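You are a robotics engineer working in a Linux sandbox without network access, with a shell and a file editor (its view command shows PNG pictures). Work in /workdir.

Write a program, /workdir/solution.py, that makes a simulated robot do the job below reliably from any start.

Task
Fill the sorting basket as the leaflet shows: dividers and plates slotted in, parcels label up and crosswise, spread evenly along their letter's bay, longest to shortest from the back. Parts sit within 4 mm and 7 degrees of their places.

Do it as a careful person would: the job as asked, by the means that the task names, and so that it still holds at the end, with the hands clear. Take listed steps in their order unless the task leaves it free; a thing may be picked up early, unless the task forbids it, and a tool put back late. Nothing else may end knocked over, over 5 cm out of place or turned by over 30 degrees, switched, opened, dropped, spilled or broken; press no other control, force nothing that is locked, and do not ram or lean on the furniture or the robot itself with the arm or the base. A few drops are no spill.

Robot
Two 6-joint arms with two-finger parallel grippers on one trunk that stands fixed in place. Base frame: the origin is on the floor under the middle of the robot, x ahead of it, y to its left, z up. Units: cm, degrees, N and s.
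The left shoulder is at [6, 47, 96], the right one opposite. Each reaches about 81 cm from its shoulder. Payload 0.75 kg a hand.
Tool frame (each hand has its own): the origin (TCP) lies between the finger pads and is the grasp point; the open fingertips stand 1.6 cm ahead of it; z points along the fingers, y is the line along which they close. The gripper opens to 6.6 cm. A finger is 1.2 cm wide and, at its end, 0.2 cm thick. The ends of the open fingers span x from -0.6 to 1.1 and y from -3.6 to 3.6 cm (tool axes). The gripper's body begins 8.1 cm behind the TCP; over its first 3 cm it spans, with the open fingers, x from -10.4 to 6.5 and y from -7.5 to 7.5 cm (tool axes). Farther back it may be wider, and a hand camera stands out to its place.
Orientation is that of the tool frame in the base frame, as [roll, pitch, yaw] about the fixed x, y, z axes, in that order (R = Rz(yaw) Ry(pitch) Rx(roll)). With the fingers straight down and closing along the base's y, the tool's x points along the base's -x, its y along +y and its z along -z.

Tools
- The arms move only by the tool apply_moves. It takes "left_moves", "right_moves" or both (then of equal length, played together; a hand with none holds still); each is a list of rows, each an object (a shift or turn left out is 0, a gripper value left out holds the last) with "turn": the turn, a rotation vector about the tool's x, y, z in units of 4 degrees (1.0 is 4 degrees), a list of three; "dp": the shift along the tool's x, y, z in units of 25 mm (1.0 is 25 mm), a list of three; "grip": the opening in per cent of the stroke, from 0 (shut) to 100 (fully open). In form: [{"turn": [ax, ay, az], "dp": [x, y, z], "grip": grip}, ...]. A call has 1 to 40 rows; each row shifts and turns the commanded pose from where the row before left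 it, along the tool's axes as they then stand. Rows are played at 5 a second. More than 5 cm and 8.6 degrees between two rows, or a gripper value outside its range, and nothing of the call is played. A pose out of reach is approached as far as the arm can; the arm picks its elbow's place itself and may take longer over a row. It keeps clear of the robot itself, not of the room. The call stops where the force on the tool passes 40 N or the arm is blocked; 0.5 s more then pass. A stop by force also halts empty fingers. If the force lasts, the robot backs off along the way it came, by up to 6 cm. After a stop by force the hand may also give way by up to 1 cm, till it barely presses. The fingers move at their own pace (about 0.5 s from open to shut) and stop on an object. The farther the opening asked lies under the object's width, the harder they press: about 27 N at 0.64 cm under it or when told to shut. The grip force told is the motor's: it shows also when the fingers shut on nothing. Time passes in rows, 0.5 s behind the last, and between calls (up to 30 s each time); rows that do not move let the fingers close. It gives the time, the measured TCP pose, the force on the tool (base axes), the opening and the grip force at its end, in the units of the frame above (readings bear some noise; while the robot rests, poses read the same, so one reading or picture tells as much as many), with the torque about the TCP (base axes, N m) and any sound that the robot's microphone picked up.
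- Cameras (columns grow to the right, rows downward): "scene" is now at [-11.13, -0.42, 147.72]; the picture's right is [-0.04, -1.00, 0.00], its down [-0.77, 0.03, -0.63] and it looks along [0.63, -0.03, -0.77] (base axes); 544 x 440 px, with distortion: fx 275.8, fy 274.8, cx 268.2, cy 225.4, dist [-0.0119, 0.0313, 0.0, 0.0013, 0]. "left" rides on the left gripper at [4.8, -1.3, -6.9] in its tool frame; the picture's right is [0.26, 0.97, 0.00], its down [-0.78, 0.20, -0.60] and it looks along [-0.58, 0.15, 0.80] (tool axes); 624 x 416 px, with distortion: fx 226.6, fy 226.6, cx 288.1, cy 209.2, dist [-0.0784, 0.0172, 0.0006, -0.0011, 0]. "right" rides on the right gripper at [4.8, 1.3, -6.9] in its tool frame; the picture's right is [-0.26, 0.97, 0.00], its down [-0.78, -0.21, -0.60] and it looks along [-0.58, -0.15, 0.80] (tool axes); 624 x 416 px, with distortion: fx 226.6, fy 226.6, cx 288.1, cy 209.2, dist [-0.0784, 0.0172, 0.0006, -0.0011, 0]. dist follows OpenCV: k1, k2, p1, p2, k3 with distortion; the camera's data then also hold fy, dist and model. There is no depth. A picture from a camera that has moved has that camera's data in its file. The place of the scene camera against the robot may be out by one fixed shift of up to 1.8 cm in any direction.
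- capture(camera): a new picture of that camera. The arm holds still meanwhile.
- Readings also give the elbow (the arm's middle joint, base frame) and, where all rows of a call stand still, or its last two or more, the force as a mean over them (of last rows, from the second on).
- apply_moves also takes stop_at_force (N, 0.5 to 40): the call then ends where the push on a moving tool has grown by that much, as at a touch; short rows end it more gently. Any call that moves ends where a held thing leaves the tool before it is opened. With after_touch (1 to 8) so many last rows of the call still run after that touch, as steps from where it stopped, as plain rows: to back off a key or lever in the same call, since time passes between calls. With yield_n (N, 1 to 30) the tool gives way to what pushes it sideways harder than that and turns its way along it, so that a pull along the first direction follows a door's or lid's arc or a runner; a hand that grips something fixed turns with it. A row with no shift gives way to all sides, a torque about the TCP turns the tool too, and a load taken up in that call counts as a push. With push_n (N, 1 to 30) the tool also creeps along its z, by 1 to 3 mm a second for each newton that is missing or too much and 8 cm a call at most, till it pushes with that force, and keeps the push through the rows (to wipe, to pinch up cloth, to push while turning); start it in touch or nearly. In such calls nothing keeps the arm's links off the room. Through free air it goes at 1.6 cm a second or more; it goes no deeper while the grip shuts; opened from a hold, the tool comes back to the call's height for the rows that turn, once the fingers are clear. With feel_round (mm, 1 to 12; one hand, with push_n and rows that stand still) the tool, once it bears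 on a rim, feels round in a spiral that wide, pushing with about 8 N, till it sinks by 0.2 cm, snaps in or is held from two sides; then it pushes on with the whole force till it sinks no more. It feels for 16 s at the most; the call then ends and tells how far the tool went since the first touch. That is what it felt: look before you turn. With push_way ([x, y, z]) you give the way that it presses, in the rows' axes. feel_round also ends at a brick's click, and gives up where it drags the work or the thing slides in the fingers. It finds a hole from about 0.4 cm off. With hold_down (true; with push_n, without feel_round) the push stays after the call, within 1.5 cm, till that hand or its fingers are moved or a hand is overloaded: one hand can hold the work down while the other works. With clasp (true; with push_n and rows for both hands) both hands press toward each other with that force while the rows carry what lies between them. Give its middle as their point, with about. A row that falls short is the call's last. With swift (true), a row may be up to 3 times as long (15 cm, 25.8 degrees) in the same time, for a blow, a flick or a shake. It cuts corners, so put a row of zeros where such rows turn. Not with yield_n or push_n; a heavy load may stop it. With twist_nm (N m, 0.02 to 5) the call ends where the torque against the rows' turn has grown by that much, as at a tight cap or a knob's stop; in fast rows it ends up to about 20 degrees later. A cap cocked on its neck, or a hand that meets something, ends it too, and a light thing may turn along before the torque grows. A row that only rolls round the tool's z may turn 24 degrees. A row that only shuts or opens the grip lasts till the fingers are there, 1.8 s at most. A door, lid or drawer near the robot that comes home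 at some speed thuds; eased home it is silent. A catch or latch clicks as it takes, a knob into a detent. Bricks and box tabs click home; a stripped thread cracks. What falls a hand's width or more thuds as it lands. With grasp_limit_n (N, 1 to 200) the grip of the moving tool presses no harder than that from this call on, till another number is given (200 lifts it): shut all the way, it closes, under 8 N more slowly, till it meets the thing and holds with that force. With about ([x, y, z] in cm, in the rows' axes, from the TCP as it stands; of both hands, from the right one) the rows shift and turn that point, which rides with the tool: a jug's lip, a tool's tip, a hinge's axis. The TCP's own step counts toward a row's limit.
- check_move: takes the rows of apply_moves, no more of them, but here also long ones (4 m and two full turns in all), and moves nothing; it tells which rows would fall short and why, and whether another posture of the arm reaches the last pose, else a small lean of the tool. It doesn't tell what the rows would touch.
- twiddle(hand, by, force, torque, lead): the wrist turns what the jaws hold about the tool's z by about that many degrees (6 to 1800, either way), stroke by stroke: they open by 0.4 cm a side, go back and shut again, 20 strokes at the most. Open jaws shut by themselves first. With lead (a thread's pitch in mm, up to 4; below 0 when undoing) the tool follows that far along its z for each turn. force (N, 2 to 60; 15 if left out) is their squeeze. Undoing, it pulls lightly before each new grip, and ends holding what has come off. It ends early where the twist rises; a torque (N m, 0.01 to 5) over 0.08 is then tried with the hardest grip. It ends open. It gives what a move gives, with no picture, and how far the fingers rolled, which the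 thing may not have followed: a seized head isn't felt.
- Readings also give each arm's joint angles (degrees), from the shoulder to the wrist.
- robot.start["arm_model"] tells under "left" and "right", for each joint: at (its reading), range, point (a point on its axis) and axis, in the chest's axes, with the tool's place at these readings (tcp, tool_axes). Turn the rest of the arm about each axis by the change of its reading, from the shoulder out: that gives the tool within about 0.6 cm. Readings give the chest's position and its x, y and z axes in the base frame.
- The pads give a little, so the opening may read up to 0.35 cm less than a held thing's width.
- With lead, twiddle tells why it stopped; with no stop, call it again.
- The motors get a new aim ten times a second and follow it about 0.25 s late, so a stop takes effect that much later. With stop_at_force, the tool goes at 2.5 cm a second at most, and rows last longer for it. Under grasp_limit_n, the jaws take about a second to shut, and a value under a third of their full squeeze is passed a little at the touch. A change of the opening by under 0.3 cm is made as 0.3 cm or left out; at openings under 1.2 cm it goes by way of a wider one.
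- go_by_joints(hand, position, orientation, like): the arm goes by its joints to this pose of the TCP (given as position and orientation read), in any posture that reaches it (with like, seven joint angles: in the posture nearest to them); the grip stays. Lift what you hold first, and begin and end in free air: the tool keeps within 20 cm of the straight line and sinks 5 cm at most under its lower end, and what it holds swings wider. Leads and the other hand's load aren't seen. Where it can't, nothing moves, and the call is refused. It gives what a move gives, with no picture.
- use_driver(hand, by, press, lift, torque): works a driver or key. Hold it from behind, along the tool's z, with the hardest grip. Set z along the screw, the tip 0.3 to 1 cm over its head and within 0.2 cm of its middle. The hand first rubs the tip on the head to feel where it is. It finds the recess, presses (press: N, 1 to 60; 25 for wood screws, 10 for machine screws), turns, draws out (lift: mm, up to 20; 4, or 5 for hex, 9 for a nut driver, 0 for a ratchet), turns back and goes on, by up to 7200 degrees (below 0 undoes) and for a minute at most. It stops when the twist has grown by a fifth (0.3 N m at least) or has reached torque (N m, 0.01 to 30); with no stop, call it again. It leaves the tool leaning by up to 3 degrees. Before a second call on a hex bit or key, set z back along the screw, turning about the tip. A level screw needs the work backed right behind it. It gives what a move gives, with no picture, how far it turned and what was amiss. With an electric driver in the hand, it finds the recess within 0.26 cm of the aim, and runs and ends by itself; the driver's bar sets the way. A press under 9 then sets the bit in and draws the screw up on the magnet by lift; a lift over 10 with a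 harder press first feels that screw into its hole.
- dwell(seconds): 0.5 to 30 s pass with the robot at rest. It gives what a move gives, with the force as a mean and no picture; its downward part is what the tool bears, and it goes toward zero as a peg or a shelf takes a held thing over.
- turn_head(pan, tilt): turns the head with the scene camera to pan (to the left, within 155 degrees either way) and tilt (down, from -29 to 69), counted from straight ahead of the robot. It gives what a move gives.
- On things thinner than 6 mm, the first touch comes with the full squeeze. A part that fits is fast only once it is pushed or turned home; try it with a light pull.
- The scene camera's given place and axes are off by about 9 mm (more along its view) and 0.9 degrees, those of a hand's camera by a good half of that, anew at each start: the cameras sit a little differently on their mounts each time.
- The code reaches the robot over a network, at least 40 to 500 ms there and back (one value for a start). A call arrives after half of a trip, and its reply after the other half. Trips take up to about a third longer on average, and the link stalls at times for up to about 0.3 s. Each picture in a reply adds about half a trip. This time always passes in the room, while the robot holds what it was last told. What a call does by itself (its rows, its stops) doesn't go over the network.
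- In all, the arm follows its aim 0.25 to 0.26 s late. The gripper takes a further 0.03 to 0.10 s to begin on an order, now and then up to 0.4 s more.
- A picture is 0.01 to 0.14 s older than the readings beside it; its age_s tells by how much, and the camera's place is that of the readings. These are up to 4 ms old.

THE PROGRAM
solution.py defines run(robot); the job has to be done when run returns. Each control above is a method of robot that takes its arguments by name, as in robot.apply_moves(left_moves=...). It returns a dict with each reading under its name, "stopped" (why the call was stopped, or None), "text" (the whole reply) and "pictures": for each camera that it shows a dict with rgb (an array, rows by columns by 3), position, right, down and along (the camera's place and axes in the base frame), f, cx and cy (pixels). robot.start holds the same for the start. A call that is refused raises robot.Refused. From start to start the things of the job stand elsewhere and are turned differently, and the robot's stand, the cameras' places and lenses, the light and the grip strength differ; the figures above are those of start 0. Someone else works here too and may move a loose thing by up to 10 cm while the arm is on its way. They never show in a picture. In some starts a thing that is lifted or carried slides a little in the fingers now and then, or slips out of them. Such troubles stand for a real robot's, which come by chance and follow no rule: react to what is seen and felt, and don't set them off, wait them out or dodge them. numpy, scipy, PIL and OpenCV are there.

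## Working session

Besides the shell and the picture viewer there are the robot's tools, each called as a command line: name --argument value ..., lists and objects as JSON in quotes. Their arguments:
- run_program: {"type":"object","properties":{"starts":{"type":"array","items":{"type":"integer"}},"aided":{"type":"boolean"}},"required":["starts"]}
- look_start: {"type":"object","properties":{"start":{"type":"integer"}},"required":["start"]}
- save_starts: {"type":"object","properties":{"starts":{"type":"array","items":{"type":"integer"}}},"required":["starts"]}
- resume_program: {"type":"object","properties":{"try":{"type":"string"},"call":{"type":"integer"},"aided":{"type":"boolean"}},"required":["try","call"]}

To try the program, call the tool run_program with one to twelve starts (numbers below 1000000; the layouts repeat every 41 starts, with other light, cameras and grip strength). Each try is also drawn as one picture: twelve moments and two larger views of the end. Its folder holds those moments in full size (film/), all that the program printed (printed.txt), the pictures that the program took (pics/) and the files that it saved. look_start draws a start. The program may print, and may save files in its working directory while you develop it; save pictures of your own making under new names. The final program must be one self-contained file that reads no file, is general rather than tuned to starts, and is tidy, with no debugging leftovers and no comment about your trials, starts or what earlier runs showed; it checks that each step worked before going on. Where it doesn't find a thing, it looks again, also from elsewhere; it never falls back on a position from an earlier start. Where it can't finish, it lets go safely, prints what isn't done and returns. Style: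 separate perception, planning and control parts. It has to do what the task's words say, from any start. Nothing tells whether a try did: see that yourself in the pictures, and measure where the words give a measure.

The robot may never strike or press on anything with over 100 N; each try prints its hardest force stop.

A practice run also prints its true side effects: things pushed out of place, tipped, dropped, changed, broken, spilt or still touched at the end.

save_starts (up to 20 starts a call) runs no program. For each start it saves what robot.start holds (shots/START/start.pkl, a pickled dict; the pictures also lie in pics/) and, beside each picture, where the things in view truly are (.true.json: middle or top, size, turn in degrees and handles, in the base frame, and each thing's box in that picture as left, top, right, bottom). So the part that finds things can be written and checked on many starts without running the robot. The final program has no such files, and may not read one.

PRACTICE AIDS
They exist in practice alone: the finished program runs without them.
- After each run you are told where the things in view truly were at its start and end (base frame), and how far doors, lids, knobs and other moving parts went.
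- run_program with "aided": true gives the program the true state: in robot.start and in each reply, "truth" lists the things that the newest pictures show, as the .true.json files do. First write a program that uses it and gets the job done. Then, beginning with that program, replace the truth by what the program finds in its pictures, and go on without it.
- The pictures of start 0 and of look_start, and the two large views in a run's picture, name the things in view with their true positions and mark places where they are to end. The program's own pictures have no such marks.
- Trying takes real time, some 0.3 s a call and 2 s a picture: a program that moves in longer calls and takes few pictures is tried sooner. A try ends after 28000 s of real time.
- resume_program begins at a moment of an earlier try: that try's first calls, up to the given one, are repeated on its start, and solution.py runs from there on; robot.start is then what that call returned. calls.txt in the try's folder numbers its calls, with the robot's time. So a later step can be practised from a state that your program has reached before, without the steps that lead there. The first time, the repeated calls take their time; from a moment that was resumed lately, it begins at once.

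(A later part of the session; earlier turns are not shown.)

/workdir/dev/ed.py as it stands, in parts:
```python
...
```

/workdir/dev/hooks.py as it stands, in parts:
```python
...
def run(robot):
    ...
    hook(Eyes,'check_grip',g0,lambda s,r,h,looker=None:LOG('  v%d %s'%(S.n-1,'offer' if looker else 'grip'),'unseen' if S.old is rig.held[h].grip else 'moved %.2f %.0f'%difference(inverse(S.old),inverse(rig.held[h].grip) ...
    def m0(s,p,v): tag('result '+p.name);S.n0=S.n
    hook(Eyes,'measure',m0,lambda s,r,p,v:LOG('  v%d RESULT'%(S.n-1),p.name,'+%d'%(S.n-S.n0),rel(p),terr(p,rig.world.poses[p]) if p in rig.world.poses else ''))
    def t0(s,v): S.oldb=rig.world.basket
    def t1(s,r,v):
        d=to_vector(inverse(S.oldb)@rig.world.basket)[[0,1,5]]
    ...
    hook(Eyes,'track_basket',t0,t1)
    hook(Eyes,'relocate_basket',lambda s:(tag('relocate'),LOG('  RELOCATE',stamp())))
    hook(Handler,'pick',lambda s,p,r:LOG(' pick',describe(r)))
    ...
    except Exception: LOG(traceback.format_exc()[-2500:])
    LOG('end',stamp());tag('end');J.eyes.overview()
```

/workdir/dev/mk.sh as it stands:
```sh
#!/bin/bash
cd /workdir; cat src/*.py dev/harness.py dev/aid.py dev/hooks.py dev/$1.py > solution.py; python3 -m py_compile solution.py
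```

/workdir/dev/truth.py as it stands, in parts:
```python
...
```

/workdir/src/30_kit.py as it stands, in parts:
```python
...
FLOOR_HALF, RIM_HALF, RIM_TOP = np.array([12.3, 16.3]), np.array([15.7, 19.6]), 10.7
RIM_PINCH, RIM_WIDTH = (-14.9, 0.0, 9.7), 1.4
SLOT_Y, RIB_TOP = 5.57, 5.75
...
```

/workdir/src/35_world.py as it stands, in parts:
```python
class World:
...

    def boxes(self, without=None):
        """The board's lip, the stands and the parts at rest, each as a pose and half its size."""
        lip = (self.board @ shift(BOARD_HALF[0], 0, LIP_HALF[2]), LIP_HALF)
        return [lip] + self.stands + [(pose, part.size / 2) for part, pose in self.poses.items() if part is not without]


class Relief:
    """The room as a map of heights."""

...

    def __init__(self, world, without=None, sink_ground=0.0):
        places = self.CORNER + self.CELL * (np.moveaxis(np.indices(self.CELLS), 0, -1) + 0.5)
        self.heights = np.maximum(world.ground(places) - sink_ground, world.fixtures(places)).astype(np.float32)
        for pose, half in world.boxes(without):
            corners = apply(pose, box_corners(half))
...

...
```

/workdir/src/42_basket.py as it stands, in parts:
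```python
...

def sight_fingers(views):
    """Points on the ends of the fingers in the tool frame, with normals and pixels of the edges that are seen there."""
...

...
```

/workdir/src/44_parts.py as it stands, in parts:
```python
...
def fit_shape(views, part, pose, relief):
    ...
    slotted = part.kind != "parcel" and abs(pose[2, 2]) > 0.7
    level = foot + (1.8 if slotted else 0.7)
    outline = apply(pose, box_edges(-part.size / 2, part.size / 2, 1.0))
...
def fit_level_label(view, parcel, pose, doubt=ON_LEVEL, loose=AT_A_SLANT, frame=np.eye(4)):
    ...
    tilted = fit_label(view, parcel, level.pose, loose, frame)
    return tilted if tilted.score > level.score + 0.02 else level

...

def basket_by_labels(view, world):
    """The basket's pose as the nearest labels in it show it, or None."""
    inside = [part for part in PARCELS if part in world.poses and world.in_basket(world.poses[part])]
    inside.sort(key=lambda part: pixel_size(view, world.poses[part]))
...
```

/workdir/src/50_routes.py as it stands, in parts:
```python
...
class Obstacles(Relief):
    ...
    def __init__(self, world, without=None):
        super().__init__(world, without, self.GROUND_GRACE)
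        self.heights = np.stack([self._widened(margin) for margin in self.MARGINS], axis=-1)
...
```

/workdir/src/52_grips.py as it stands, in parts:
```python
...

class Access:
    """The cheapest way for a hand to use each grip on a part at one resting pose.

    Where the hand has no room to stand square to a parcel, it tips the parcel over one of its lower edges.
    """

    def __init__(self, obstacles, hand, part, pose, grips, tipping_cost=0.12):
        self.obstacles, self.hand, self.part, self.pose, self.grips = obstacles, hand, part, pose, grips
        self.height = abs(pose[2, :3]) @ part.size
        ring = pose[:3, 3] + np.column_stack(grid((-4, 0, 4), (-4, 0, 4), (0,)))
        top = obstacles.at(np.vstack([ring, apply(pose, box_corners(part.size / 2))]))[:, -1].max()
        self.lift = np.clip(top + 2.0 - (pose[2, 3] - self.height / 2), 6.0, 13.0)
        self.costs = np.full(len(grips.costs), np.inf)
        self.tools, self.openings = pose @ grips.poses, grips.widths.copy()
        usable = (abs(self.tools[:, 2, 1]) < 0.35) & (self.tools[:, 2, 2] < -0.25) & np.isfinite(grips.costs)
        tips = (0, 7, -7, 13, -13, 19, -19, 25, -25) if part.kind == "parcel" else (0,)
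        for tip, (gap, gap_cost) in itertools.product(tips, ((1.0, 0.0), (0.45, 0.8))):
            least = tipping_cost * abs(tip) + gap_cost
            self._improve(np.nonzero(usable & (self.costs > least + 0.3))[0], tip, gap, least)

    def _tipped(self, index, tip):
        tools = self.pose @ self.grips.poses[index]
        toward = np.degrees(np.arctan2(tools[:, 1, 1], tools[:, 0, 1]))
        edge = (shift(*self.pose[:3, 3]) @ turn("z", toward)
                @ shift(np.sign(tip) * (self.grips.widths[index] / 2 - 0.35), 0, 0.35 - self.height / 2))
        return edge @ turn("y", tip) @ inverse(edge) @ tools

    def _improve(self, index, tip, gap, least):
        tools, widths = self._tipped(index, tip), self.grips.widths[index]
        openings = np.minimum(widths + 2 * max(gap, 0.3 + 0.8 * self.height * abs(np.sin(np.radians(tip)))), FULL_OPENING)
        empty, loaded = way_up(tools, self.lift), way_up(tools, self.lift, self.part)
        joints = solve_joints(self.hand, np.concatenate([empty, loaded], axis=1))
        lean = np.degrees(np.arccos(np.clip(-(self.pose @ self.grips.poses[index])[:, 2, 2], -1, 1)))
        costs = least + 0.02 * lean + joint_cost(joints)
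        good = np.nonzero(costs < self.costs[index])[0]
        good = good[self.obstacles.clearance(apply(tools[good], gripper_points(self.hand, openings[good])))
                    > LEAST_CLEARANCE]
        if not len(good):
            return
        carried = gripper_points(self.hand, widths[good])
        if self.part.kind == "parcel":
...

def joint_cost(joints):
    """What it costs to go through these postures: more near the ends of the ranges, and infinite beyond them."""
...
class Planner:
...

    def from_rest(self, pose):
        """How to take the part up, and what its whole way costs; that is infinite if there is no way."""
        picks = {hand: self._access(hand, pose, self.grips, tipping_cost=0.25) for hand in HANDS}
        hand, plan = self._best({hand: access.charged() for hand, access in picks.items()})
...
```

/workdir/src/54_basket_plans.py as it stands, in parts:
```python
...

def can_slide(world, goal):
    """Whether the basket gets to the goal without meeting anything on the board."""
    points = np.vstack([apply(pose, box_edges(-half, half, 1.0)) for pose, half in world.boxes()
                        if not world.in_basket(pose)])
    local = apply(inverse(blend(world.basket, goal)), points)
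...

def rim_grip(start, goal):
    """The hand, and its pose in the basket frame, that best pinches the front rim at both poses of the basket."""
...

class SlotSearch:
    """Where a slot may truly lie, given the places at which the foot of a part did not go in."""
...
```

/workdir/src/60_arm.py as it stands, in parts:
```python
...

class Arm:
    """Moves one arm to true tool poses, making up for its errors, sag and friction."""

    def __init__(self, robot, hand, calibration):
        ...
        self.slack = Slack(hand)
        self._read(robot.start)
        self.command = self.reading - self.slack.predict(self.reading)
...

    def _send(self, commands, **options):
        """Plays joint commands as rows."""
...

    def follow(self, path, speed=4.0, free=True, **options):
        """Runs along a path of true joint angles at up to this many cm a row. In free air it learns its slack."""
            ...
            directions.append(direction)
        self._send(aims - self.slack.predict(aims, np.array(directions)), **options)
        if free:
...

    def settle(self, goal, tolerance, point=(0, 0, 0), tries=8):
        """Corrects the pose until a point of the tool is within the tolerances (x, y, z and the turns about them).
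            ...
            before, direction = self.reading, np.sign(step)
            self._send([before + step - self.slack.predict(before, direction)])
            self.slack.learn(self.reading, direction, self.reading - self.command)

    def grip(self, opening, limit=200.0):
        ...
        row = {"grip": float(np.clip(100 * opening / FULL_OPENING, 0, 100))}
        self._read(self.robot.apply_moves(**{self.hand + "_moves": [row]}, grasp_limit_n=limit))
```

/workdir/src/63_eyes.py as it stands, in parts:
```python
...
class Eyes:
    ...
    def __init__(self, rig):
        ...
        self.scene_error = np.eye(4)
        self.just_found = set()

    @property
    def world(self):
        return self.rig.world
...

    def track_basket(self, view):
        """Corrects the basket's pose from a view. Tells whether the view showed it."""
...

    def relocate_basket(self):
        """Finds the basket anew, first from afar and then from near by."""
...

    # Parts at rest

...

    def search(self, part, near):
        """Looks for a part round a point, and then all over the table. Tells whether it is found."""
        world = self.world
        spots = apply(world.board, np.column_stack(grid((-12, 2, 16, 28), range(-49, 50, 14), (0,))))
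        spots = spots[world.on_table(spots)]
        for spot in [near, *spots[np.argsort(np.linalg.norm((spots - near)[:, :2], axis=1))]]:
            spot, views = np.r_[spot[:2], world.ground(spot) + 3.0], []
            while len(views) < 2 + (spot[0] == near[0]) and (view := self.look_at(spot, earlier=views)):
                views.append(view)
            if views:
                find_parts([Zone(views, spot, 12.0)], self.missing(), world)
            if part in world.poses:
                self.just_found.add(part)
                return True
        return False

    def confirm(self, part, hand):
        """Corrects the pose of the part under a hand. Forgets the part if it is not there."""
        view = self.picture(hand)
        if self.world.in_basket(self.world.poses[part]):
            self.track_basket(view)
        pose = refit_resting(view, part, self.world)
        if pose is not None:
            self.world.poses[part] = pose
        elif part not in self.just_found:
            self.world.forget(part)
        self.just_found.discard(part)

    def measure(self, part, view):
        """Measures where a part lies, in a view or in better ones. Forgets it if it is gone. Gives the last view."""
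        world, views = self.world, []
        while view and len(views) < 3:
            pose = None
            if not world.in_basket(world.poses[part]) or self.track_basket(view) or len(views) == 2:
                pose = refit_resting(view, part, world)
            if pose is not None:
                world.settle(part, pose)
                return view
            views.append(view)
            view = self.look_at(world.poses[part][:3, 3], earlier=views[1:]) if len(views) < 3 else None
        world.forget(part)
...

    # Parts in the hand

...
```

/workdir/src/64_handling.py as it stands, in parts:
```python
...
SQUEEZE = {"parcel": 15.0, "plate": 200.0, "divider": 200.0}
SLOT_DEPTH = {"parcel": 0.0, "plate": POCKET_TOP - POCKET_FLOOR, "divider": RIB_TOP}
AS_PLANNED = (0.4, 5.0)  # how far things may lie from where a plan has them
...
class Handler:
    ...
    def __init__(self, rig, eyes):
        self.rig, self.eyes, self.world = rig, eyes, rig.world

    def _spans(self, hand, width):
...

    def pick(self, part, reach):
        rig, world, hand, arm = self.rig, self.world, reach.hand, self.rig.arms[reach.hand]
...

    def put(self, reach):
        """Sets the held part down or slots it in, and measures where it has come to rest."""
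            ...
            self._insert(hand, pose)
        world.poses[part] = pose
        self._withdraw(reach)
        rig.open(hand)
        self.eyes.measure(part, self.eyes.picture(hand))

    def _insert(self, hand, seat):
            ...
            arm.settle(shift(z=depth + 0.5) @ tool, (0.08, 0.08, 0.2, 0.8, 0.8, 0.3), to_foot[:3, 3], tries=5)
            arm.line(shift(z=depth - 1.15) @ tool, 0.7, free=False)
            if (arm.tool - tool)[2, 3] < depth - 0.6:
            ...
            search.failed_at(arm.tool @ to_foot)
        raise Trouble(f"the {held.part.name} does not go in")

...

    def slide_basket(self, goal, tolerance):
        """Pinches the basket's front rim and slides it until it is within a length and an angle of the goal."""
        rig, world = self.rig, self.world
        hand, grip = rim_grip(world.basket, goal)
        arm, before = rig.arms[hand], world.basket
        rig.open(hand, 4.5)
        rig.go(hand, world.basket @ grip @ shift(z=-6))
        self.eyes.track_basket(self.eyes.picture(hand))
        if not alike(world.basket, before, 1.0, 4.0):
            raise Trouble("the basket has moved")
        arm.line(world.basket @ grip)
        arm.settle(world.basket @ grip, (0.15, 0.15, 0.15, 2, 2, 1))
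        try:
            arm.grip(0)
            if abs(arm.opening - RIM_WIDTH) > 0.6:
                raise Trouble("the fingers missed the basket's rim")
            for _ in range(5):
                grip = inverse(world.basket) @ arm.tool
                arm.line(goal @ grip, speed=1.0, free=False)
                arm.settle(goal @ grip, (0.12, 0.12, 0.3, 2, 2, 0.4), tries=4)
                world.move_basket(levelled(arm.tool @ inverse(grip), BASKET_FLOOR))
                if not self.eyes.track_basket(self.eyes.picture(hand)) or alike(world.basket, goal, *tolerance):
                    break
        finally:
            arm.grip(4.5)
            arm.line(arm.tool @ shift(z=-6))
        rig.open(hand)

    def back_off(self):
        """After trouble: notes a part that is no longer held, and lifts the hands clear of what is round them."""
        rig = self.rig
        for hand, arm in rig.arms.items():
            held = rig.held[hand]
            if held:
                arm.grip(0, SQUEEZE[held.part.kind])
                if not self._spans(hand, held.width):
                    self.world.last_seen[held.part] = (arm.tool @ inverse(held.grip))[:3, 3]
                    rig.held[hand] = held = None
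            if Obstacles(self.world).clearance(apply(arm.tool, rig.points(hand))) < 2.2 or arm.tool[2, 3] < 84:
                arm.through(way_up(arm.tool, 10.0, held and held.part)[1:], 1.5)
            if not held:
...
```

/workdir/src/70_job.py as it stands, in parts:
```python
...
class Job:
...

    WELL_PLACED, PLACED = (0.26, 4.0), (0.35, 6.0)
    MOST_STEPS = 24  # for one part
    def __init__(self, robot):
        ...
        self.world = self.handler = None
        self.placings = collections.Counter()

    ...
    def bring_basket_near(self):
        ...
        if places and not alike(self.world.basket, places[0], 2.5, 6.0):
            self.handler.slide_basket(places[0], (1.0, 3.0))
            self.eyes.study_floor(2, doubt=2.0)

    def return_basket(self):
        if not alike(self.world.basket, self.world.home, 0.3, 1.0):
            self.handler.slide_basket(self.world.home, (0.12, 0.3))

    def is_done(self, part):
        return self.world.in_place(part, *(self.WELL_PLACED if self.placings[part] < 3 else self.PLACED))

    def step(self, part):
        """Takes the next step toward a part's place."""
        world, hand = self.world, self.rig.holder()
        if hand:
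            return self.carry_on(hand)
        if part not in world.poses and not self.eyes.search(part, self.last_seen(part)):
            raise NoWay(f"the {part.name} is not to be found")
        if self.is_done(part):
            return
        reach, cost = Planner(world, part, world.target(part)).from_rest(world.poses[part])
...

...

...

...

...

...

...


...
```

```bash
cd /workdir && cp -r src src_016 && python3 - <<'E'
import sys;sys.path.insert(0,'dev')
from ed import *

# ---- world: stands only count as obstacles
p='src/35_world.py'
between(p,'    def boxes(self','class Relief','''    def boxes(self, without=None):
        """The board's lip and the parts at rest, each as a pose and half its size."""
        lip = (self.board @ shift(BOARD_HALF[0], 0, LIP_HALF[2]), LIP_HALF)
        return [lip] + [(pose, part.size / 2) for part, pose in self.poses.items() if part is not without]


''')
sub(p,'def __init__(self, world, without=None, sink_ground=0.0):','def __init__(self, world, without=None, more_boxes=(), sink_ground=0.0):')
sub(p,'for pose, half in world.boxes(without):','for pose, half in [*world.boxes(without), *more_boxes]:')
sub('src/50_routes.py','super().__init__(world, without, self.GROUND_GRACE)','super().__init__(world, without, world.stands, self.GROUND_GRACE)')

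p='src/44_parts.py'
sub(p,'level = foot + (1.8 if slotted else 0.7)','level = foot + (2.1 if slotted else 0.7)')
sub(p,'return tilted if tilted.score > level.score + 0.02 else level','return tilted if tilted.score > level.score + 0.035 else level')
between(p,'\n\ndef basket_by_labels',None,'')

p='src/42_basket.py'
sub(p,'def sight_fingers(views):','''def sight_basket(view, basket, only_certain):
    """The basket's pose as a view shows it, or None. Holes that cannot be numbered only refine the known pose."""
    sighting = sight_floor(view, basket, 11.0)
    if sighting and sighting.certain and sighting.shows(sighting.basket):
        return sighting.basket
    sighting = None if only_certain else sight_floor(view, basket, 0.4)
    return sighting.basket if sighting and sighting.shows(basket) else None


def sight_fingers(views):''')

# ---- planning
p='src/52_grips.py'
between(p,'class Access:','def joint_cost','''class Access:
    """The cheapest way for a hand to use each grip on a part at one resting pose.

    Where the hand has no room to stand square to a parcel, it tips the parcel about its length.
    """

    def __init__(self, obstacles, hand, part, pose, grips, tipping_cost=0.12):
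        self.obstacles, self.hand, self.part, self.pose, self.grips = obstacles, hand, part, pose, grips
        self.height = abs(pose[2, :3]) @ part.size
        ring = pose[:3, 3] + np.column_stack(grid((-4, 0, 4), (-4, 0, 4), (0,)))
        top = obstacles.at(np.vstack([ring, apply(pose, box_corners(part.size / 2))]))[:, -1].max()
        self.lift = np.clip(top + 2.0 - (pose[2, 3] - self.height / 2), 6.0, 13.0)
        self.costs = np.full(len(grips.costs), np.inf)
        self.tools, self.openings = pose @ grips.poses, grips.widths.copy()
        usable = (abs(self.tools[:, 2, 1]) < 0.35) & (self.tools[:, 2, 2] < -0.25) & np.isfinite(grips.costs)
        tips = (0, 7, -7, 13, -13, 19, -19, 25, -25, 30, -30) if part.kind == "parcel" else (0,)
        for tip, (gap, gap_cost) in itertools.product(tips, ((1.0, 0.0), (0.45, 0.8))):
            least = tipping_cost * abs(tip) + gap_cost
            self._improve(np.nonzero(usable & (self.costs > least + 0.3))[0], tip, gap, least)

    def _tipped(self, index, tip):
        """The tools for a tipped parcel. It sinks back between the opening fingers, so it stays on their middle."""
        tools = self.pose @ self.grips.poses[index]
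        sine, cosine = abs(np.sin(np.radians(tip))), np.cos(np.radians(tip))
        rise = (self.grips.widths[index] / 2 - 0.35) * sine - (self.height / 2 - 0.35) * (1 - cosine)
        middle = shift(*self.pose[:3, 3]) @ turn("z", np.degrees(np.arctan2(tools[:, 1, 1], tools[:, 0, 1])))
        return middle @ turn("y", tip) @ shift(z=rise / cosine) @ inverse(middle) @ tools

    def _other_way(self, index, tools, openings):
        """The tool poses, and the points that ride along, of the way on which the hand holds the part."""
        points = gripper_points(self.hand, self.grips.widths[index])
        if self.part.kind == "parcel":
            points = np.concatenate([points, held_points(self.part, self.grips.poses[index])], axis=1)
        return way_up(tools, self.lift, self.part)[:, 1:], points

    def _improve(self, index, tip, gap, least):
        tools, widths = self._tipped(index, tip), self.grips.widths[index]
        openings = np.minimum(widths + 2 * gap + self.height * abs(np.sin(np.radians(tip))) / 2, FULL_OPENING)
        empty = way_up(tools, self.lift)
        joints = solve_joints(self.hand, np.concatenate([empty, way_up(tools, self.lift, self.part)], axis=1))
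        lean = np.degrees(np.arccos(np.clip(-(self.pose @ self.grips.poses[index])[:, 2, 2], -1, 1)))
        costs = least + 0.02 * lean + joint_cost(joints)
        good = np.nonzero(costs < self.costs[index])[0]
        good = good[self.obstacles.clearance(apply(tools[good], gripper_points(self.hand, openings[good])))
                    > LEAST_CLEARANCE]
        if not len(good):
            return
        ways = [(empty[good], gripper_points(self.hand, openings[good])),
                self._other_way(index[good], tools[good], openings[good])]
        clearance = np.hstack([self.obstacles.clearance(apply(way, points[:, None])) for way, points in ways]).min(1)
        costs[good] += np.where(clearance > LEAST_CLEARANCE, 5.0 * (1.0 - clearance).clip(0) ** 2, np.inf)
        good = good[costs[good] < self.costs[index[good]]]
        self.costs[index[good]], self.tools[index[good]] = costs[good], tools[good]
        self.openings[index[good]] = openings[good]

    def charged(self):
        return self.grips.charged(self.costs)

    def reach(self, number):
        return Reach(self.hand, self.pose, self.grips.poses[number], self.grips.widths[number], self.tools[number],
                     self.openings[number], self.lift)


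class DragAccess(Access):
    """The ways for a hand to take hold of a parcel, drag it a little to its target, and leave it there."""

    def __init__(self, obstacles, hand, part, pose, target):
        self.drag = target @ inverse(pose)
        grips = grips_of(part)
        super().__init__(obstacles, hand, part, pose, grips[abs(grips.poses[:, 2, 1]) < 0.5], tipping_cost=0.2)

    def _other_way(self, index, tools, openings):
        return way_up(self.drag @ tools, self.lift), gripper_points(self.hand, openings)


''')
sub(p,'''    def from_rest(self, pose):''','''    def drag_from(self, pose):
        """How to drag a parcel that lies near its place, or None."""
        if self.part.kind != "parcel" or pose[2, 2] < 0.99 or not alike(pose, self.target, 1.8, 25.0):
            return None
        accesses = [DragAccess(self.obstacles, hand, self.part, pose, self.target) for hand in HANDS]
        best = min(accesses, key=lambda access: access.charged().costs.min())
        return next(map(best.reach, best.charged().possible(1)), None)

    def from_rest(self, pose):''')
sub(p,'tipping_cost=0.25) for hand in HANDS}','tipping_cost=0.6) for hand in HANDS}')

p='src/54_basket_plans.py'
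sub(p,'for pose, half in world.boxes()\n','for pose, half in world.boxes() + world.stands\n')
between(p,'def rim_grip(','class SlotSearch','''def rim_grip(hand, start, goal):
    """A hand's pose in the basket frame for pinching its own half of the front rim at both poses of the basket."""
    y, lean, roll = grid((13.0, 10.0), range(-40, 41, 10), (90, -90))
    grips = shift(RIM_PINCH[0], SIDE[hand] * y, RIM_PINCH[1]) @ turn("x", 180 + lean) @ turn("z", roll) @ shift(*-PAD)
    tools = blend(start, goal, 4.0)[:, None] @ grips
    tools = np.concatenate([[start @ grips @ shift(z=-RIM_BACK), start @ grips], tools, tools[-1:] @ shift(z=-RIM_BACK)])
    costs = joint_cost(solve_joints(hand, np.swapaxes(tools, 0, 1))) + 0.03 * abs(lean) - 0.2 * y
    costs[(apply(grips, BODY_POINTS[hand])[..., 1] * SIDE[hand]).min(axis=1) < 1.8] = np.inf
    if not np.isfinite(costs.min()):
        raise Trouble(f"the basket's rim is out of the {hand} hand's reach")
    return grips[np.argmin(costs)]


''')
sub(p,'def can_slide(','''RIM_BACK = 6.0  # how far from the rim a hand waits


def can_slide(''')
sub('src/30_kit.py','RIM_PINCH, RIM_WIDTH = (-14.9, 0.0, 9.7), 1.4','RIM_PINCH, RIM_WIDTH = (-14.9, 9.7), 1.4  # x and z at which the front rim is held, and its width')
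E
cat dev/t2.py; cat dev/fake.py
```

```text
exec(open('/workdir/dev/lib.py').read())
def lean(r): 
    G=r.pose@r.grip
    return 'l%d/t%d'%(round(np.degrees(np.arccos(np.clip(-G[2,2],-1,1)))),round(difference(G,r.tool)[1]))
def ax(g): return 'xyz'[np.argmax(abs(g[:3,1]))]
def sim(s,kinds,limit):
    T,b=truth(s);w=true_world(T.values(),b);out=[]
    if b[0]>43: w.basket=working_places(w)[0]
    t0=time.time()
    for p in PARTS:
        if p not in w.poses: continue
        if p.kind[:2] not in kinds: w.poses[p]=w.target(p);continue
        txt=p.name.split()[0 if p.kind!='plate' else 1]+':';c0=None
        try:
            for it in range(4):
                r,c=Planner(w,p,w.target(p)).from_rest(w.poses[p])
                if c>30:
                    c2,pl=best_working_place(w,p)
                    if c2<c-5: w.move_basket(pl);txt+=' SLIDE%s'%np.round((pl-w.home)[:2,3]);c0=99
                    r,c=Planner(w,p,w.target(p)).from_rest(w.poses[p])
                if not r: raise Trouble()
                c0=c0 or c;P=Planner(w,p,w.target(p));h,g,wd=r.hand,r.grip,r.width
                txt+=' %.0f %s%s(%s)'%(c,h[0],ax(g),lean(r))
                for k in range(3):
                    st=P.from_hand(h,g,wd)
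                    if st is None: raise Trouble()
                    if isinstance(st,Handover): h,g,wd=st.hand,st.grip,st.width;txt+='>>%s%s'%(h[0],ax(g))
                    else: break
                w.poses[p]=st.pose;done=difference(st.pose,w.target(p))[0]<.01
                txt+='->%s(%s)'%('T' if done else 'R%d,%d'%tuple(st.pose[:2,3]),lean(st))
                if done: break
        except Trouble as e:
            txt+=' FAIL';w.poses[p]=w.target(p);c0=99
        if c0>limit: out.append(txt)
    print(s,b,'%.0fs'%(time.time()-t0),' | '.join(out),flush=True)
if __name__=='__main__':
    for s in map(int,sys.argv[3:]): sim(s,sys.argv[1],float(sys.argv[2]))
# dry run with an ideal robot (catches crashes)
exec(open('/workdir/dev/lib.py').read())
exec(open("/workdir/dev/harness.py").read())
st=load('shots/0/start.pkl');T,b=truth(0)
class Fake:
    start=st
    def __init__(s): s.T={h:read_tool(st,h) for h in HANDS};s.w={h:6.6 for h in HANDS}
    def apply_moves(s,**k):
        r={'stopped':None}
        for h in HANDS:
            for row in k.get(h+'_moves',[]):
                s.T[h]=s.T[h]@from_vector(np.r_[np.array(row.get('dp',[0,0,0]))*2.5,np.array(row.get('turn',[0,0,0]))*4]);s.w[h]=row.get('grip',s.w[h]/.066)*.066
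            r.update({h+'_position':s.T[h][:3,3],h+'_orientation':Rotation.from_matrix(s.T[h][:3,:3]).as_euler('xyz',degrees=True),h+'_width':s.w[h],h+'_wrist_force':[0,0,0]})
        return r
    def capture(s,camera):
        p=dict(st['pictures'][camera])
        if camera!='scene':
            C=s.T[camera]@inverse(read_tool(st,camera))@View(p).pose;p.update(right=C[:3,0],down=C[:3,1],along=C[:3,2],position=C[:3,3])
        return {'pictures':{camera:p}}
LOG=print
if __name__=='__main__':
    rig=Rig(Fake());rig.take_in=lambda v,d:(print(v.hand,v.joints,v.pose[:3,3]) or True);t=time.time();rig.calibrate();print(time.time()-t)
    rig.slide_basket(shift(-13)@rig.world.basket)
```

```bash
cd /workdir && python3 - <<'E'
import sys;sys.path.insert(0,'dev')
from ed import *
p='src/60_arm.py'
sub(p,'''class Arm:
    """Moves''','''def play(robot, commands, **options):
    """Plays joint commands as rows, given for one arm or for both."""
    rows = {arm.hand + "_moves": arm.rows(mine) for arm, mine in commands.items()}
    count = max(map(len, rows.values()))
    rows = {name: mine + [{"dp": [0, 0, 0]}] * (count - len(mine)) for name, mine in rows.items()}
    for first in range(0, count, 40):
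        reply = robot.apply_moves(**{name: mine[first:first + 40] for name, mine in rows.items()}, **options)
        for arm, mine in commands.items():
            arm.read(reply)
            arm.command = arm.at_ease if reply["stopped"] else mine[-1]
        if reply["stopped"]:
            raise Trouble(f"a move was stopped: {reply['stopped']}")


class Arm:
    """Moves''')
between(p,'        self._read(robot.start)','    @property\n    def model','''        self.reading = self.opening = None
        self.read(robot.start)
        self.command = self.at_ease

    def read(self, reply):
        self.reading = solve_joints(self.hand, read_tool(reply, self.hand), np.inf)
        self.opening = reply[self.hand + "_width"]

    @property
    def at_ease(self):
        """The command under which the arm stays where it is and presses on nothing."""
        return self.reading - self.slack.predict(self.reading)

''')
between(p,'    def _send(self','    def follow(','''    def rows(self, commands):
        poses = tool_pose(self.hand, np.vstack([self.command, commands]))
        stops = [poses[0], *np.concatenate([blend(a, b, 4.9, 8.5) for a, b in zip(poses, poses[1:])])]
        steps = [to_vector(inverse(a) @ b) for a, b in zip(stops, stops[1:])]
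        return [{"dp": (step[:3] / 2.5).tolist(), "turn": (step[3:] / 4).tolist()} for step in steps]

    def commands_under_load(self, motions):
        """Commands that take the tool along with these motions of the room, keeping the lead that a load needs."""
        path = solve_joints(self.hand, motions @ self.tool)
        if np.isnan(path).any():
            raise Trouble(f"the {self.hand} arm cannot reach there")
        return self.command + self.model.reading(path) - self.reading

    def relax(self):
        play(self.robot, {self: [self.at_ease]})

''')
sub(p,'self._send(aims - self.slack.predict(aims, np.array(directions)), **options)','play(self.robot, {self: aims - self.slack.predict(aims, np.array(directions))}, **options)')
sub(p,'self._send([before + step - self.slack.predict(before, direction)])\n            self.slack.learn(self.reading, direction, self.reading - self.command)',
 'play(self.robot, {self: [before + step - self.slack.predict(before, direction)]})\n            if free:\n                self.slack.learn(self.reading, direction, self.reading - self.command)')
sub(p,'point=(0, 0, 0), tries=8):','point=(0, 0, 0), tries=8, free=True):')
sub(p,'self._read(self.robot.apply_moves(**{self.hand + "_moves": [row]}, grasp_limit_n=limit))','self.read(self.robot.apply_moves(**{self.hand + "_moves": [row]}, grasp_limit_n=limit))')

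p='src/63_eyes.py'
between(p,'    def track_basket(','    # Parts at rest','''    def track_basket(self, view, only_certain=False):
        """Corrects the basket's pose from a view. Tells whether the view showed it."""
        basket = sight_basket(view, self.world.basket, only_certain)
        if basket is not None:
            self.world.move_basket(basket)
        return basket is not None

    def relocate_basket(self):
        """Finds the basket anew, first from afar and then from near by. Gives the last view."""
        self.rig.park(*HANDS)
        rough, views = spot_basket(self.overview()), []
        if rough is not None and not alike(self.scene_error @ rough, self.world.basket, 2.0, 6.0):
            self.world.move_basket(self.scene_error @ rough)
        for spot in ((0, 0), (-5, 0), (-3, 11), (-3, -11), (4, 11), (4, -11)):
            if view := self.look_at((self.world.basket @ shift(*spot))[:3, 3], earlier=views):
                views.append(view)
                if self.track_basket(view, only_certain=True):
                    return view
        if not (views and self.track_basket(views[0])):
            raise Trouble("the basket's floor is not to be seen")
        return views[0]

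''')
between(p,'    def search(self','    # Parts in the hand','''    def search(self, part, near):
        """Looks for a part round a point, and then all over the table. Tells whether it is found."""
        spots = apply(self.world.board, np.column_stack(grid((-12, 2, 16, 28), range(-49, 50, 14), (0,))))
        spots = spots[self.world.on_table(spots)]
        spots = spots[np.argsort(np.linalg.norm((spots - near)[:, :2], axis=1))]
        return self._find_at(part, near, 3) or any(self._find_at(part, spot, 2) for spot in spots)

    def _find_at(self, part, spot, looks):
        spot, views = np.r_[spot[:2], self.world.ground(spot) + 3.0], []
        while len(views) < looks and (view := self.look_at(spot, earlier=views)):
            views.append(view)
        if views:
            find_parts([Zone(views, spot, 12.0)], self.missing(), self.world)
        if part in self.world.poses:
            self.vouched_for.add(part)
        return part in self.world.poses

    def confirm(self, part, hand):
        """Corrects the pose of the part under a hand. Tells whether it is there, and else takes a better look."""
        view, vouched_for = self.picture(hand), part in self.vouched_for
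        self.vouched_for.discard(part)
        if self.world.in_basket(self.world.poses[part]):
            self.track_basket(view)
        pose = refit_resting(view, part, self.world)
        if pose is not None:
            self.world.poses[part] = pose
        elif not vouched_for:
            self.measure(part)
            self.vouched_for |= {part} & self.world.poses.keys()
        return pose is not None or vouched_for

    def measure(self, part, view=None):
        """Measures where a part lies, in a view or in better ones. Forgets it if it is gone. Gives the last view."""
        world, views = self.world, []
        for looks in range(3):
            if looks or not view:
                view = self.look_at(world.poses[part][:3, 3], earlier=views) or view
                views += [view] if view else []
            if view and (not world.in_basket(world.poses[part]) or self.track_basket(view) or looks == 2):
                pose = refit_resting(view, part, world)
                if pose is not None:
                    world.settle(part, pose)
                    return view
        world.forget(part)
        return view

''')
sub(p,'        self.just_found = set()','        self.vouched_for = set()  # parts that have just been seen well')

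p='src/64_handling.py'
between(p,'    def pick(self','    def put(self','''    def _straddle(self, part, reach):
        """Brings the open fingers round a part. Gives the tool's aim, or None if the part is not as planned."""
        rig, hand, arm = self.rig, reach.hand, self.rig.arms[reach.hand]
        rig.open(hand)
        rig.go(hand, way_up(reach.tool, reach.lift)[-1])
        if not self.eyes.confirm(part, hand) or not alike(self.world.poses[part], reach.pose, *AS_PLANNED):
            return None
        way = way_up(self.world.poses[part] @ inverse(reach.pose) @ reach.tool, reach.lift)
        rig.open(hand, reach.opening)
        arm.through(way[-2:2:-1], 2.5)
        arm.settle(way[3], (0.25, 0.25, 0.4, 2, 2, 2), tries=3)
        arm.through(way[2::-1], 1.5)
        arm.settle(way[0], (0.2, 0.2, 0.15, 1.5, 1.5, 1.0), tries=3)
        return way[0]

    def _leave(self, part, reach, pose):
        """Lets go of a part at a pose, and measures where it has come to rest."""
        self.world.poses[part] = pose
        self._withdraw(reach)
        self.rig.open(reach.hand)
        self.eyes.measure(part, self.eyes.picture(reach.hand))

    def pick(self, part, reach):
        arm, aim = self.rig.arms[reach.hand], self._straddle(part, reach)
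        if aim is None:
            return
        held = Held(part, centred(reach.grip @ inverse(aim) @ arm.tool), reach.width, self.world.poses[part])
        self.world.forget(part)
        if not self._shut_on(reach.hand, held):
            self._withdraw(reach)
            raise Trouble(f"the fingers missed the {part.name}")
        arm.through(way_up(arm.tool, reach.lift, part)[1:], 1.5)

    def drag(self, part, reach):
        """Takes light hold of a parcel that lies near its place, and drags it there."""
        world, arm, aim = self.world, self.rig.arms[reach.hand], self._straddle(part, reach)
        if aim is None:
            return
        grip = inverse(world.poses[part]) @ aim
        along = (inverse(aim) @ arm.tool)[:3, 3] * [1, 0, 1]
        goal = self.drag_lead[part] @ world.target(part) @ grip @ shift(*along)
        arm.grip(0, LIGHT_SQUEEZE)
        arm.line(goal, 0.7, free=False)
        arm.settle(goal, (0.07, 0.07, 0.2, 2, 2, 1.2), inverse(grip)[:3, 3], free=False)
        self._leave(part, reach, world.target(part))
        if world.in_place(part, 0.7, 10.0):
            self.drag_lead[part] = shift(*0.7 * (world.target(part) - world.poses[part])[:2, 3]) @ self.drag_lead[part]

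''')
sub(p,'''        world.poses[part] = pose
        self._withdraw(reach)
        rig.open(hand)
        self.eyes.measure(part, self.eyes.picture(hand))
''','''        self._leave(part, reach, pose)
''')
sub(p,'self.rig, self.eyes, self.world = rig, eyes, rig.world','self.rig, self.eyes, self.world = rig, eyes, rig.world\n        self.drag_lead = collections.defaultdict(shift)  # how far beyond its place each parcel has to be dragged')
sub(p,'SLOT_DEPTH = {','LIGHT_SQUEEZE = 6.0\nSLOT_DEPTH = {')
between(p,'            arm.line(shift(z=depth - 1.15)','        raise Trouble(f"the {held.part.name} does not go in")','''            arm.line(shift(z=depth - 0.25) @ tool, 0.7, free=False)
            foot = arm.tool @ to_foot
            arm.line(shift(z=depth - 1.1) @ tool, 0.7, free=False)
            if (arm.tool - tool)[2, 3] < depth - 0.6:
                arm.line(shift(z=-0.25) @ tool, 0.8, free=False)
                if (arm.tool - tool)[2, 3] < 0.3 * depth:
                    return arm.relax()
            search.failed_at(foot)
''')
between(p,'    def slide_basket(','    def back_off(','''    def slide_basket(self, goal, tolerance):
        """Slides the basket by its front rim until it is within a length and an angle of the goal."""
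        rig, world, before = self.rig, self.world, self.world.basket
        grips = {hand: rim_grip(hand, before, goal) for hand in HANDS}
        rig.park(*HANDS)
        for hand, grip in grips.items():
            rig.open(hand, 4.5)
            rig.route(hand, solve_joints(hand, before @ grip @ shift(z=-RIM_BACK)))
            self.eyes.track_basket(self.eyes.picture(hand))
        if not alike(world.basket, before, 1.0, 3.0):
            raise Trouble("the basket has moved")
        with contextlib.ExitStack() as afterwards:
            for hand, arm in rig.arms.items():
                arm.line(world.basket @ grips[hand])
                afterwards.callback(self._leave_rim, hand)
                arm.settle(world.basket @ grips[hand], (0.15, 0.15, 0.15, 2, 2, 1))
            for arm in rig.arms.values():
                arm.grip(0)
                afterwards.callback(arm.relax)
                if abs(arm.opening - RIM_WIDTH) > 0.6:
                    raise Trouble("the fingers missed the basket's rim")
            self._steer_basket(goal, tolerance)
        self.eyes.track_basket(self.eyes.picture(HANDS[0]))

    def _steer_basket(self, goal, tolerance):
        """Moves the held basket in ever shorter stretches, for friction lets it be steered only while it slides."""
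        world, arms = self.world, self.rig.arms.values()
        ahead = goal[:2, 0] * np.sign((goal - world.basket)[:2, 3] @ goal[:2, 0] + 1e-9)
        for _ in range(14):
            if alike(world.basket, goal, *tolerance):
                return
            left = max((goal - world.basket)[:2, 3] @ ahead, 0.0)
            motions = blend(world.basket, shift(*-ahead * min(0.3 * left, 3.0)) @ goal, 0.5) @ inverse(world.basket)
            before = [arm.tool for arm in arms]
            play(self.rig.robot, {arm: arm.commands_under_load(motions) for arm in arms})
            world.move_basket(carried_along(world.basket, before, [arm.tool for arm in arms]))
            self.eyes.track_basket_by_both()

    def _leave_rim(self, hand):
        arm = self.rig.arms[hand]
        arm.grip(4.5)
        arm.line(arm.tool @ shift(z=-RIM_BACK))
        self.rig.open(hand)

''')
sub(p,'''        for hand, arm in rig.arms.items():
            held = rig.held[hand]
''','''        for hand, arm in rig.arms.items():
            held, arm.slack = rig.held[hand], Slack(hand)
''')
sub('src/54_basket_plans.py','class SlotSearch','''def carried_along(pose, before, after):
    """A level pose as two hands that hold it have moved it, given their tools before and after."""
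    old, new = (apply(np.array(tools), [PAD])[:, 0] @ [1, 1j, 0] for tools in (before, after))
    spin = np.angle((new[1] - new[0]) / (old[1] - old[0]))
    offset = new.mean() - old.mean() * np.exp(1j * spin)
    return flat_pose(offset.real, offset.imag, 0, np.degrees(spin)) @ pose


class SlotSearch''')
sub('src/63_eyes.py','    def relocate_basket(','''    def track_basket_by_both(self):
        """Corrects the basket's pose by the mean of what both hands' cameras show."""
        poses = [sight_basket(self.picture(hand), self.world.basket, False) for hand in HANDS]
        if poses := [pose for pose in poses if pose is not None]:
            self.world.move_basket(levelled(np.mean(poses, axis=0), BASKET_FLOOR))

    def relocate_basket(''')
E
```

```text
(no output)
```

```bash
cd /workdir && python3 - <<'E'
import sys;sys.path.insert(0,'dev')
from ed import *
p='src/70_job.py'
sub(p,'WELL_PLACED, PLACED = (0.26, 4.0), (0.35, 6.0)','WELL_PLACED, PLACED = (0.2, 3.5), (0.31, 5.5)')
sub(p,'self.placings = collections.Counter()','self.drags, self.slides = collections.Counter(), collections.Counter()')
between(p,'    def return_basket(','    def set_down(','''    def return_basket(self):
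        if not alike(self.world.basket, self.world.home, 0.25, 0.7):
            self.handler.slide_basket(self.world.home, (0.08, 0.2))

    def is_done(self, part):
        return self.world.in_place(part, *(self.WELL_PLACED if self.drags[part] < 2 else self.PLACED))

    def step(self, part):
        """Takes the next step toward a part's place."""
        world, hand = self.world, self.rig.holder()
        if hand:
            return self.carry_on(hand)
        if part not in world.poses:
            if not self.eyes.search(part, self.last_seen(part)):
                raise NoWay(f"the {part.name} is not to be found")
            return
        planner = Planner(world, part, world.target(part))
        reach = planner.drag_from(world.poses[part]) if self.drags[part] % 6 < 5 else None
        if reach or world.in_place(part, *self.PLACED):
            self.drags[part] += 1
            return reach and self.handler.drag(part, reach)
        reach, cost = planner.from_rest(world.poses[part])
        if cost > 30 and self.slides[part] < 2:
            cost_there, place = best_working_place(world, part)
            if cost_there < cost - 5 and not alike(place, world.basket, 1.0, 3.0):
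                self.slides[part] += 1
                return self.handler.slide_basket(place, (0.3, 1.0))
        if not reach:
            raise NoWay(f"no way to bring the {part.name} to its place")
        self.handler.pick(part, reach)

    def carry_on(self, hand):
        held = self.rig.held[hand]
        planner = Planner(self.world, held.part, self.world.target(held.part))
        step = planner.from_hand(hand, held.grip, held.width)
        if isinstance(step, Handover):
            return self.handler.hand_over(hand, step)
        self.handler.put(step or planner.set_down(hand, held.grip, held.width, held.origin))
        self.drags[held.part] = 0

''')
sub(p,'self.handler.slide_basket(places[0], (1.0, 3.0))','self.handler.slide_basket(places[0], (0.6, 1.0))')
between(p,'    def review(','def run(robot)','''    def review(self):
        """Measures all parts once more, and takes a closer look at those that are not in place."""
        view = self.eyes.relocate_basket()
        for part in PARTS:
            if self.world.in_place(part, 1.0, 10.0):
                view = self.eyes.measure(part, view)
            if part in self.world.poses and part in self.undone():
                view = self.eyes.measure(part) or view

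    def undone(self):
        return [part for part in PARTS if not (self.world and self.world.in_place(part, *self.PLACED))]

    def fill(self):
        """Goes through the leaflet's steps, and again for what is not in place after that."""
        for _ in range(3):
            for step in (DIVIDERS, PLATES, PARCELS):
                if todo := [part for part in self.undone() if part in step]:
                    self.attempt(self.bring_basket_near)
                for part in todo:
                    self.bring(part)
            self.attempt(self.review)
            if not self.undone():
                return

    def put_basket_back(self):
        """Returns the basket to where it stood. Tells whether all in it has stayed in place."""
        undone, before = self.undone(), self.world.basket
        for _ in range(3):
            self.attempt(self.return_basket)
        if self.world.basket is not before:
            self.attempt(self.review)
        return set(self.undone()) <= set(undone)

    def run(self):
        if any(self.attempt(self.prepare) for _ in range(3)):
            for _ in range(3):
                self.fill()
                if self.put_basket_back():
                    break
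        if self.world:
            self.attempt(self.rig.park, *HANDS)
        undone = ", ".join(part.name for part in self.undone())
        print(f"Not in place: {undone}." if undone else "The basket is filled as the leaflet shows.")


''')
p='dev/hooks.py'
sub(p,"def m0(s,p,v):","def m0(s,p,v=None):")
sub(p,"lambda s,r,p,v:LOG('  v%d RESULT'","lambda s,r,p,v=None:LOG('  v%d RESULT'")
sub(p,"def t0(s,v):","def t0(s,v=None,**k):")
sub(p,"def t1(s,r,v):","def t1(s,r,v,**k):")
sub(p,"    hook(Eyes,'relocate_basket'","""    def t2(s,r): LOG('    both',to_vector(inverse(S.oldb)@rig.world.basket)[[0,1,5]],'at',to_vector(inverse(rig.world.home)@rig.world.basket)[[0,1,5]],'lead',[((tool_pose(h,a.command)-tool_pose(h,a.at_ease))[:3,3]).round(1).tolist() for h,a in rig.arms.items()],[round(a.opening,2) for a in rig.arms.values()])
    hook(Eyes,'track_basket_by_both',t0,t2)
    hook(Handler,'drag',lambda s,p,r:LOG(' drag',describe(r)))
    hook(Eyes,'relocate_basket'""")
sub(p,"LOG('end',stamp());","LOG('end',stamp(),'drags',sum(J.drags.values()));")
E
(python3 dev/t2.py pa 14 0 7 12 20 31 4 > tmp/a.txt 2>&1 &  python3 dev/t2.py pa 14 1 2 8 11 15 10 > tmp/b.txt 2>&1; wait); cat tmp/a.txt tmp/b.txt
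```

```text
0 [56.2  1. ] 24s stubby: 22 ly(l30/t0)>>ry->R43,-29(l40/t0) 3 ry(l0/t0)->T(l0/t13)
7 [56.2 -9. ] 16s tiny: 16 lx(l30/t0)->R58,27(l30/t0) 4 ly(l0/t0)->T(l0/t13)
12 [41.2 -9. ] 14s stubby: 17 ly(l60/t0)>>ry->T(l10/t13)
20 [ 41.2 -14. ] 24s slim: 19 ly(l40/t0)>>ry->R37,-44(l30/t0) 2 ry(l0/t0)->T(l0/t13)
31 [41.2  1. ] 19s stubby: FAIL
4 [61.2  1. ] 92s stubby: SLIDE[-15.   4.] 16 lx(l40/t0)->R48,40(l40/t0) 7 ly(l20/t0)->T(l20/t13)
1 [46.2 -9. ] 29s stubby: 17 ly(l60/t0)>>ry->R42,-36(l10/t0) 3 ry(l0/t0)->T(l0/t13)
2 [46.2  6. ] 13s 
8 [46.2  1. ] 22s stubby: 19 ly(l50/t0)>>ry->R42,-29(l20/t0) 3 ry(l0/t0)->T(l0/t13)
11 [46.2 -4. ] 20s roll: 15 ly(l0/t13)->T(l0/t7) | stubby: 17 ly(l50/t0)>>ry->R42,-31(l20/t0) 3 ry(l0/t0)->T(l0/t13)
15 [ 51.2 -14. ] 26s tiny: 18 lx(l20/t7)->R53,25(l20/t0) 4 ly(l0/t0)->T(l0/t13) | slim: 15 ly(l60/t0)>>ry->T(l10/t13) | stubby: 17 ly(l40/t0)>>ry->R47,-41(l30/t0) 3 ry(l0/t0)->T(l0/t13)
10 [56.2  6. ] 16s 
```

```bash
cd /workdir && cat > tmp/s31.py <<'E'
exec(open('/workdir/dev/lib.py').read())
for s in range(40):
    T,b=truth(s);w=true_world(T.values(),b)
    for p in PARCELS:
        if p in w.poses:
            q=inverse(w.board)@w.poses[p]
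            if q[0,3]>13.5 or abs(q[1,3])>42 or q[0,3]<-16.5 or T[p.name].get('tilt',0) not in (0,180): print(s,b,p.name,q[:3,3],'%.0f'%yaw_of(q),T[p.name].get('tilt'))
    l=[t for k,t in T.items() if 'leaf' in k]
    if l and s%5==1: print('   leaf',np.array(l[0]['centre'])-[b[0]-1.2,b[1],0],l[0].get('yaw'),l[0].get('size'),l[0].get('tilt'))
E
python3 tmp/s31.py
```

```text
0 [56.2  1. ] stubby parcel [15.7 38.5  1.4] 0 0
4 [61.2  1. ] stubby parcel [14.  35.9  1.4] -111 0
5 [51.2 -4. ] stubby parcel [13.9 35.1  1.4] -145 0
9 [51.2  6. ] stubby parcel [16.1 26.7  1.4] 89 0
12 [41.2 -9. ] stubby parcel [15.4 34.9  1.4] -164 0
13 [46.2  6. ] stubby parcel [13.6 39.2  1.4] -145 0
14 [51.2  1. ] stubby parcel [15.6 34.5  1.4] 95 0
16 [56.2 -9. ] wide parcel [-17.3 -29.7   1.3] -87 0
16 [56.2 -9. ] stubby parcel [14.5 34.6  1.4] 43 0
18 [51.2 -4. ] stubby parcel [14.1 33.8  1.4] -65 0
26 [51.2 -4. ] stubby parcel [ 4.8 45.1  1.1] 103 17
28 [46.2  1. ] stubby parcel [15.4 33.6  1.4] -8 0
29 [56.2 -9. ] wide parcel [-16.9 -28.    1.3] 87 0
31 [41.2  1. ] stubby parcel [21.7 13.2  0.6] -50 0
32 [56.2  1. ] stubby parcel [15.4 33.9  1.4] -49 0
38 [56.2  6. ] stubby parcel [15.4 36.2  1.4] 20 0
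```

```bash
cd /workdir && ls shots/31/pics; python3 - <<'E'
exec(open('/workdir/dev/lib.py').read())
import json
for s in (31,0,12,5,20,33):
    for f in glob.glob('shots/%d/pics/*scene*true.json'%s):
        J=json.load(open(f));J=J if isinstance(J,list) else J.get('things',J)
        print(s,[ (t['name'],t.get('centre'),t.get('size'),t.get('yaw'),t.get('tilt')) for t in J if 'parcel' not in t['name'] and 'plate' not in t['name'] and 'divider' not in t['name']])
ims=[cv2.resize(load('shots/%d/start.pkl'%s)['pictures']['scene']['rgb'][60:260,100:400,::-1],None,fx=2,fy=2,interpolation=cv2.INTER_CUBIC) for s in (31,12,0,5)]
tile(ims,2)
E
```

```text
000_left.json
000_left.png
000_left.true.json
000_right.json
000_right.png
000_right.true.json
000_scene.json
000_scene.png
000_scene.true.json
31 [('sorting basket', [41.2, 1.0, 82.2], [39.4, 31.4, 12.8], -90.0, 0)]
0 [('sorting basket', [56.2, 1.0, 82.2], [39.4, 31.4, 12.8], -90.0, 0)]
12 [('sorting basket', [41.2, -9.0, 82.2], [39.4, 31.4, 12.8], -90.0, 0)]
5 [('sorting basket', [51.2, -4.0, 82.2], [39.4, 31.4, 12.8], -90.0, 0)]
20 [('sorting basket', [41.2, -14.0, 82.2], [39.4, 31.4, 12.8], -90.0, 0)]
33 [('sorting basket', [46.2, -4.0, 82.2], [39.4, 31.4, 12.8], -90.0, 0)]
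```

View /workdir/tmp/m.png

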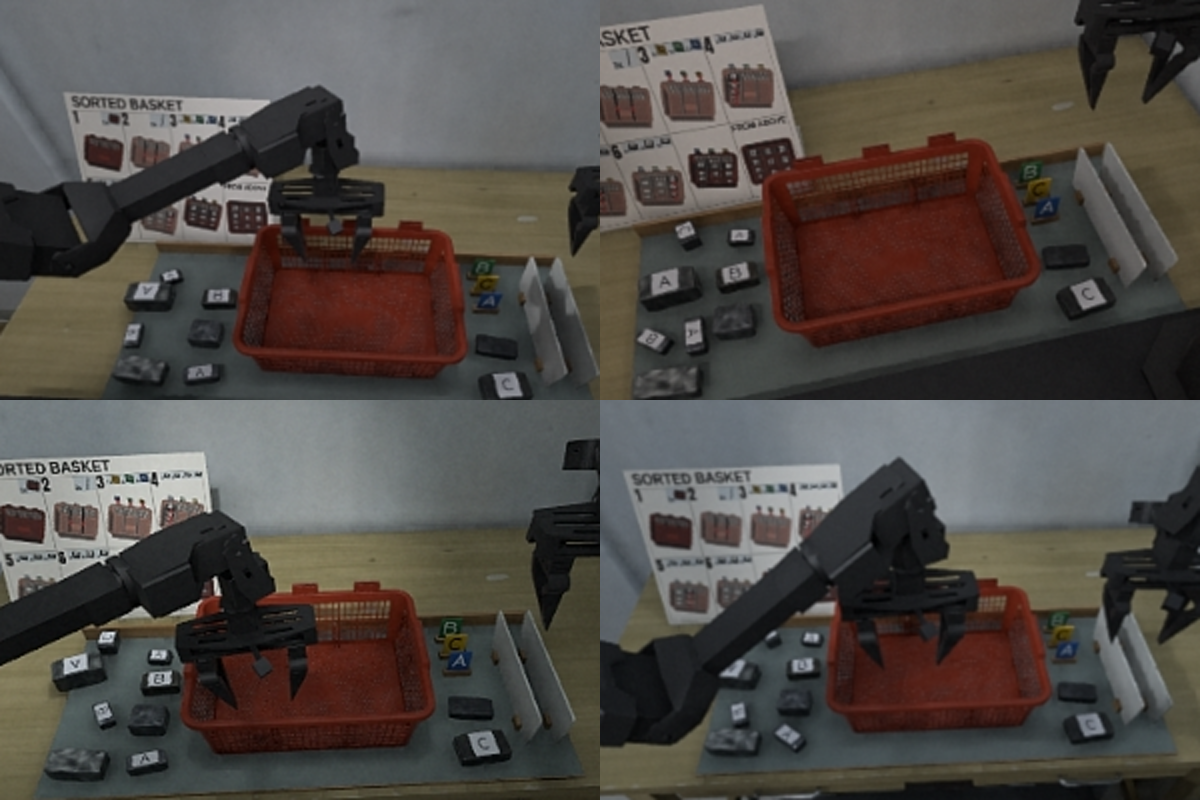

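```bash
cd /workdir
dev/mk.sh e10
```

```text
(no output)
```

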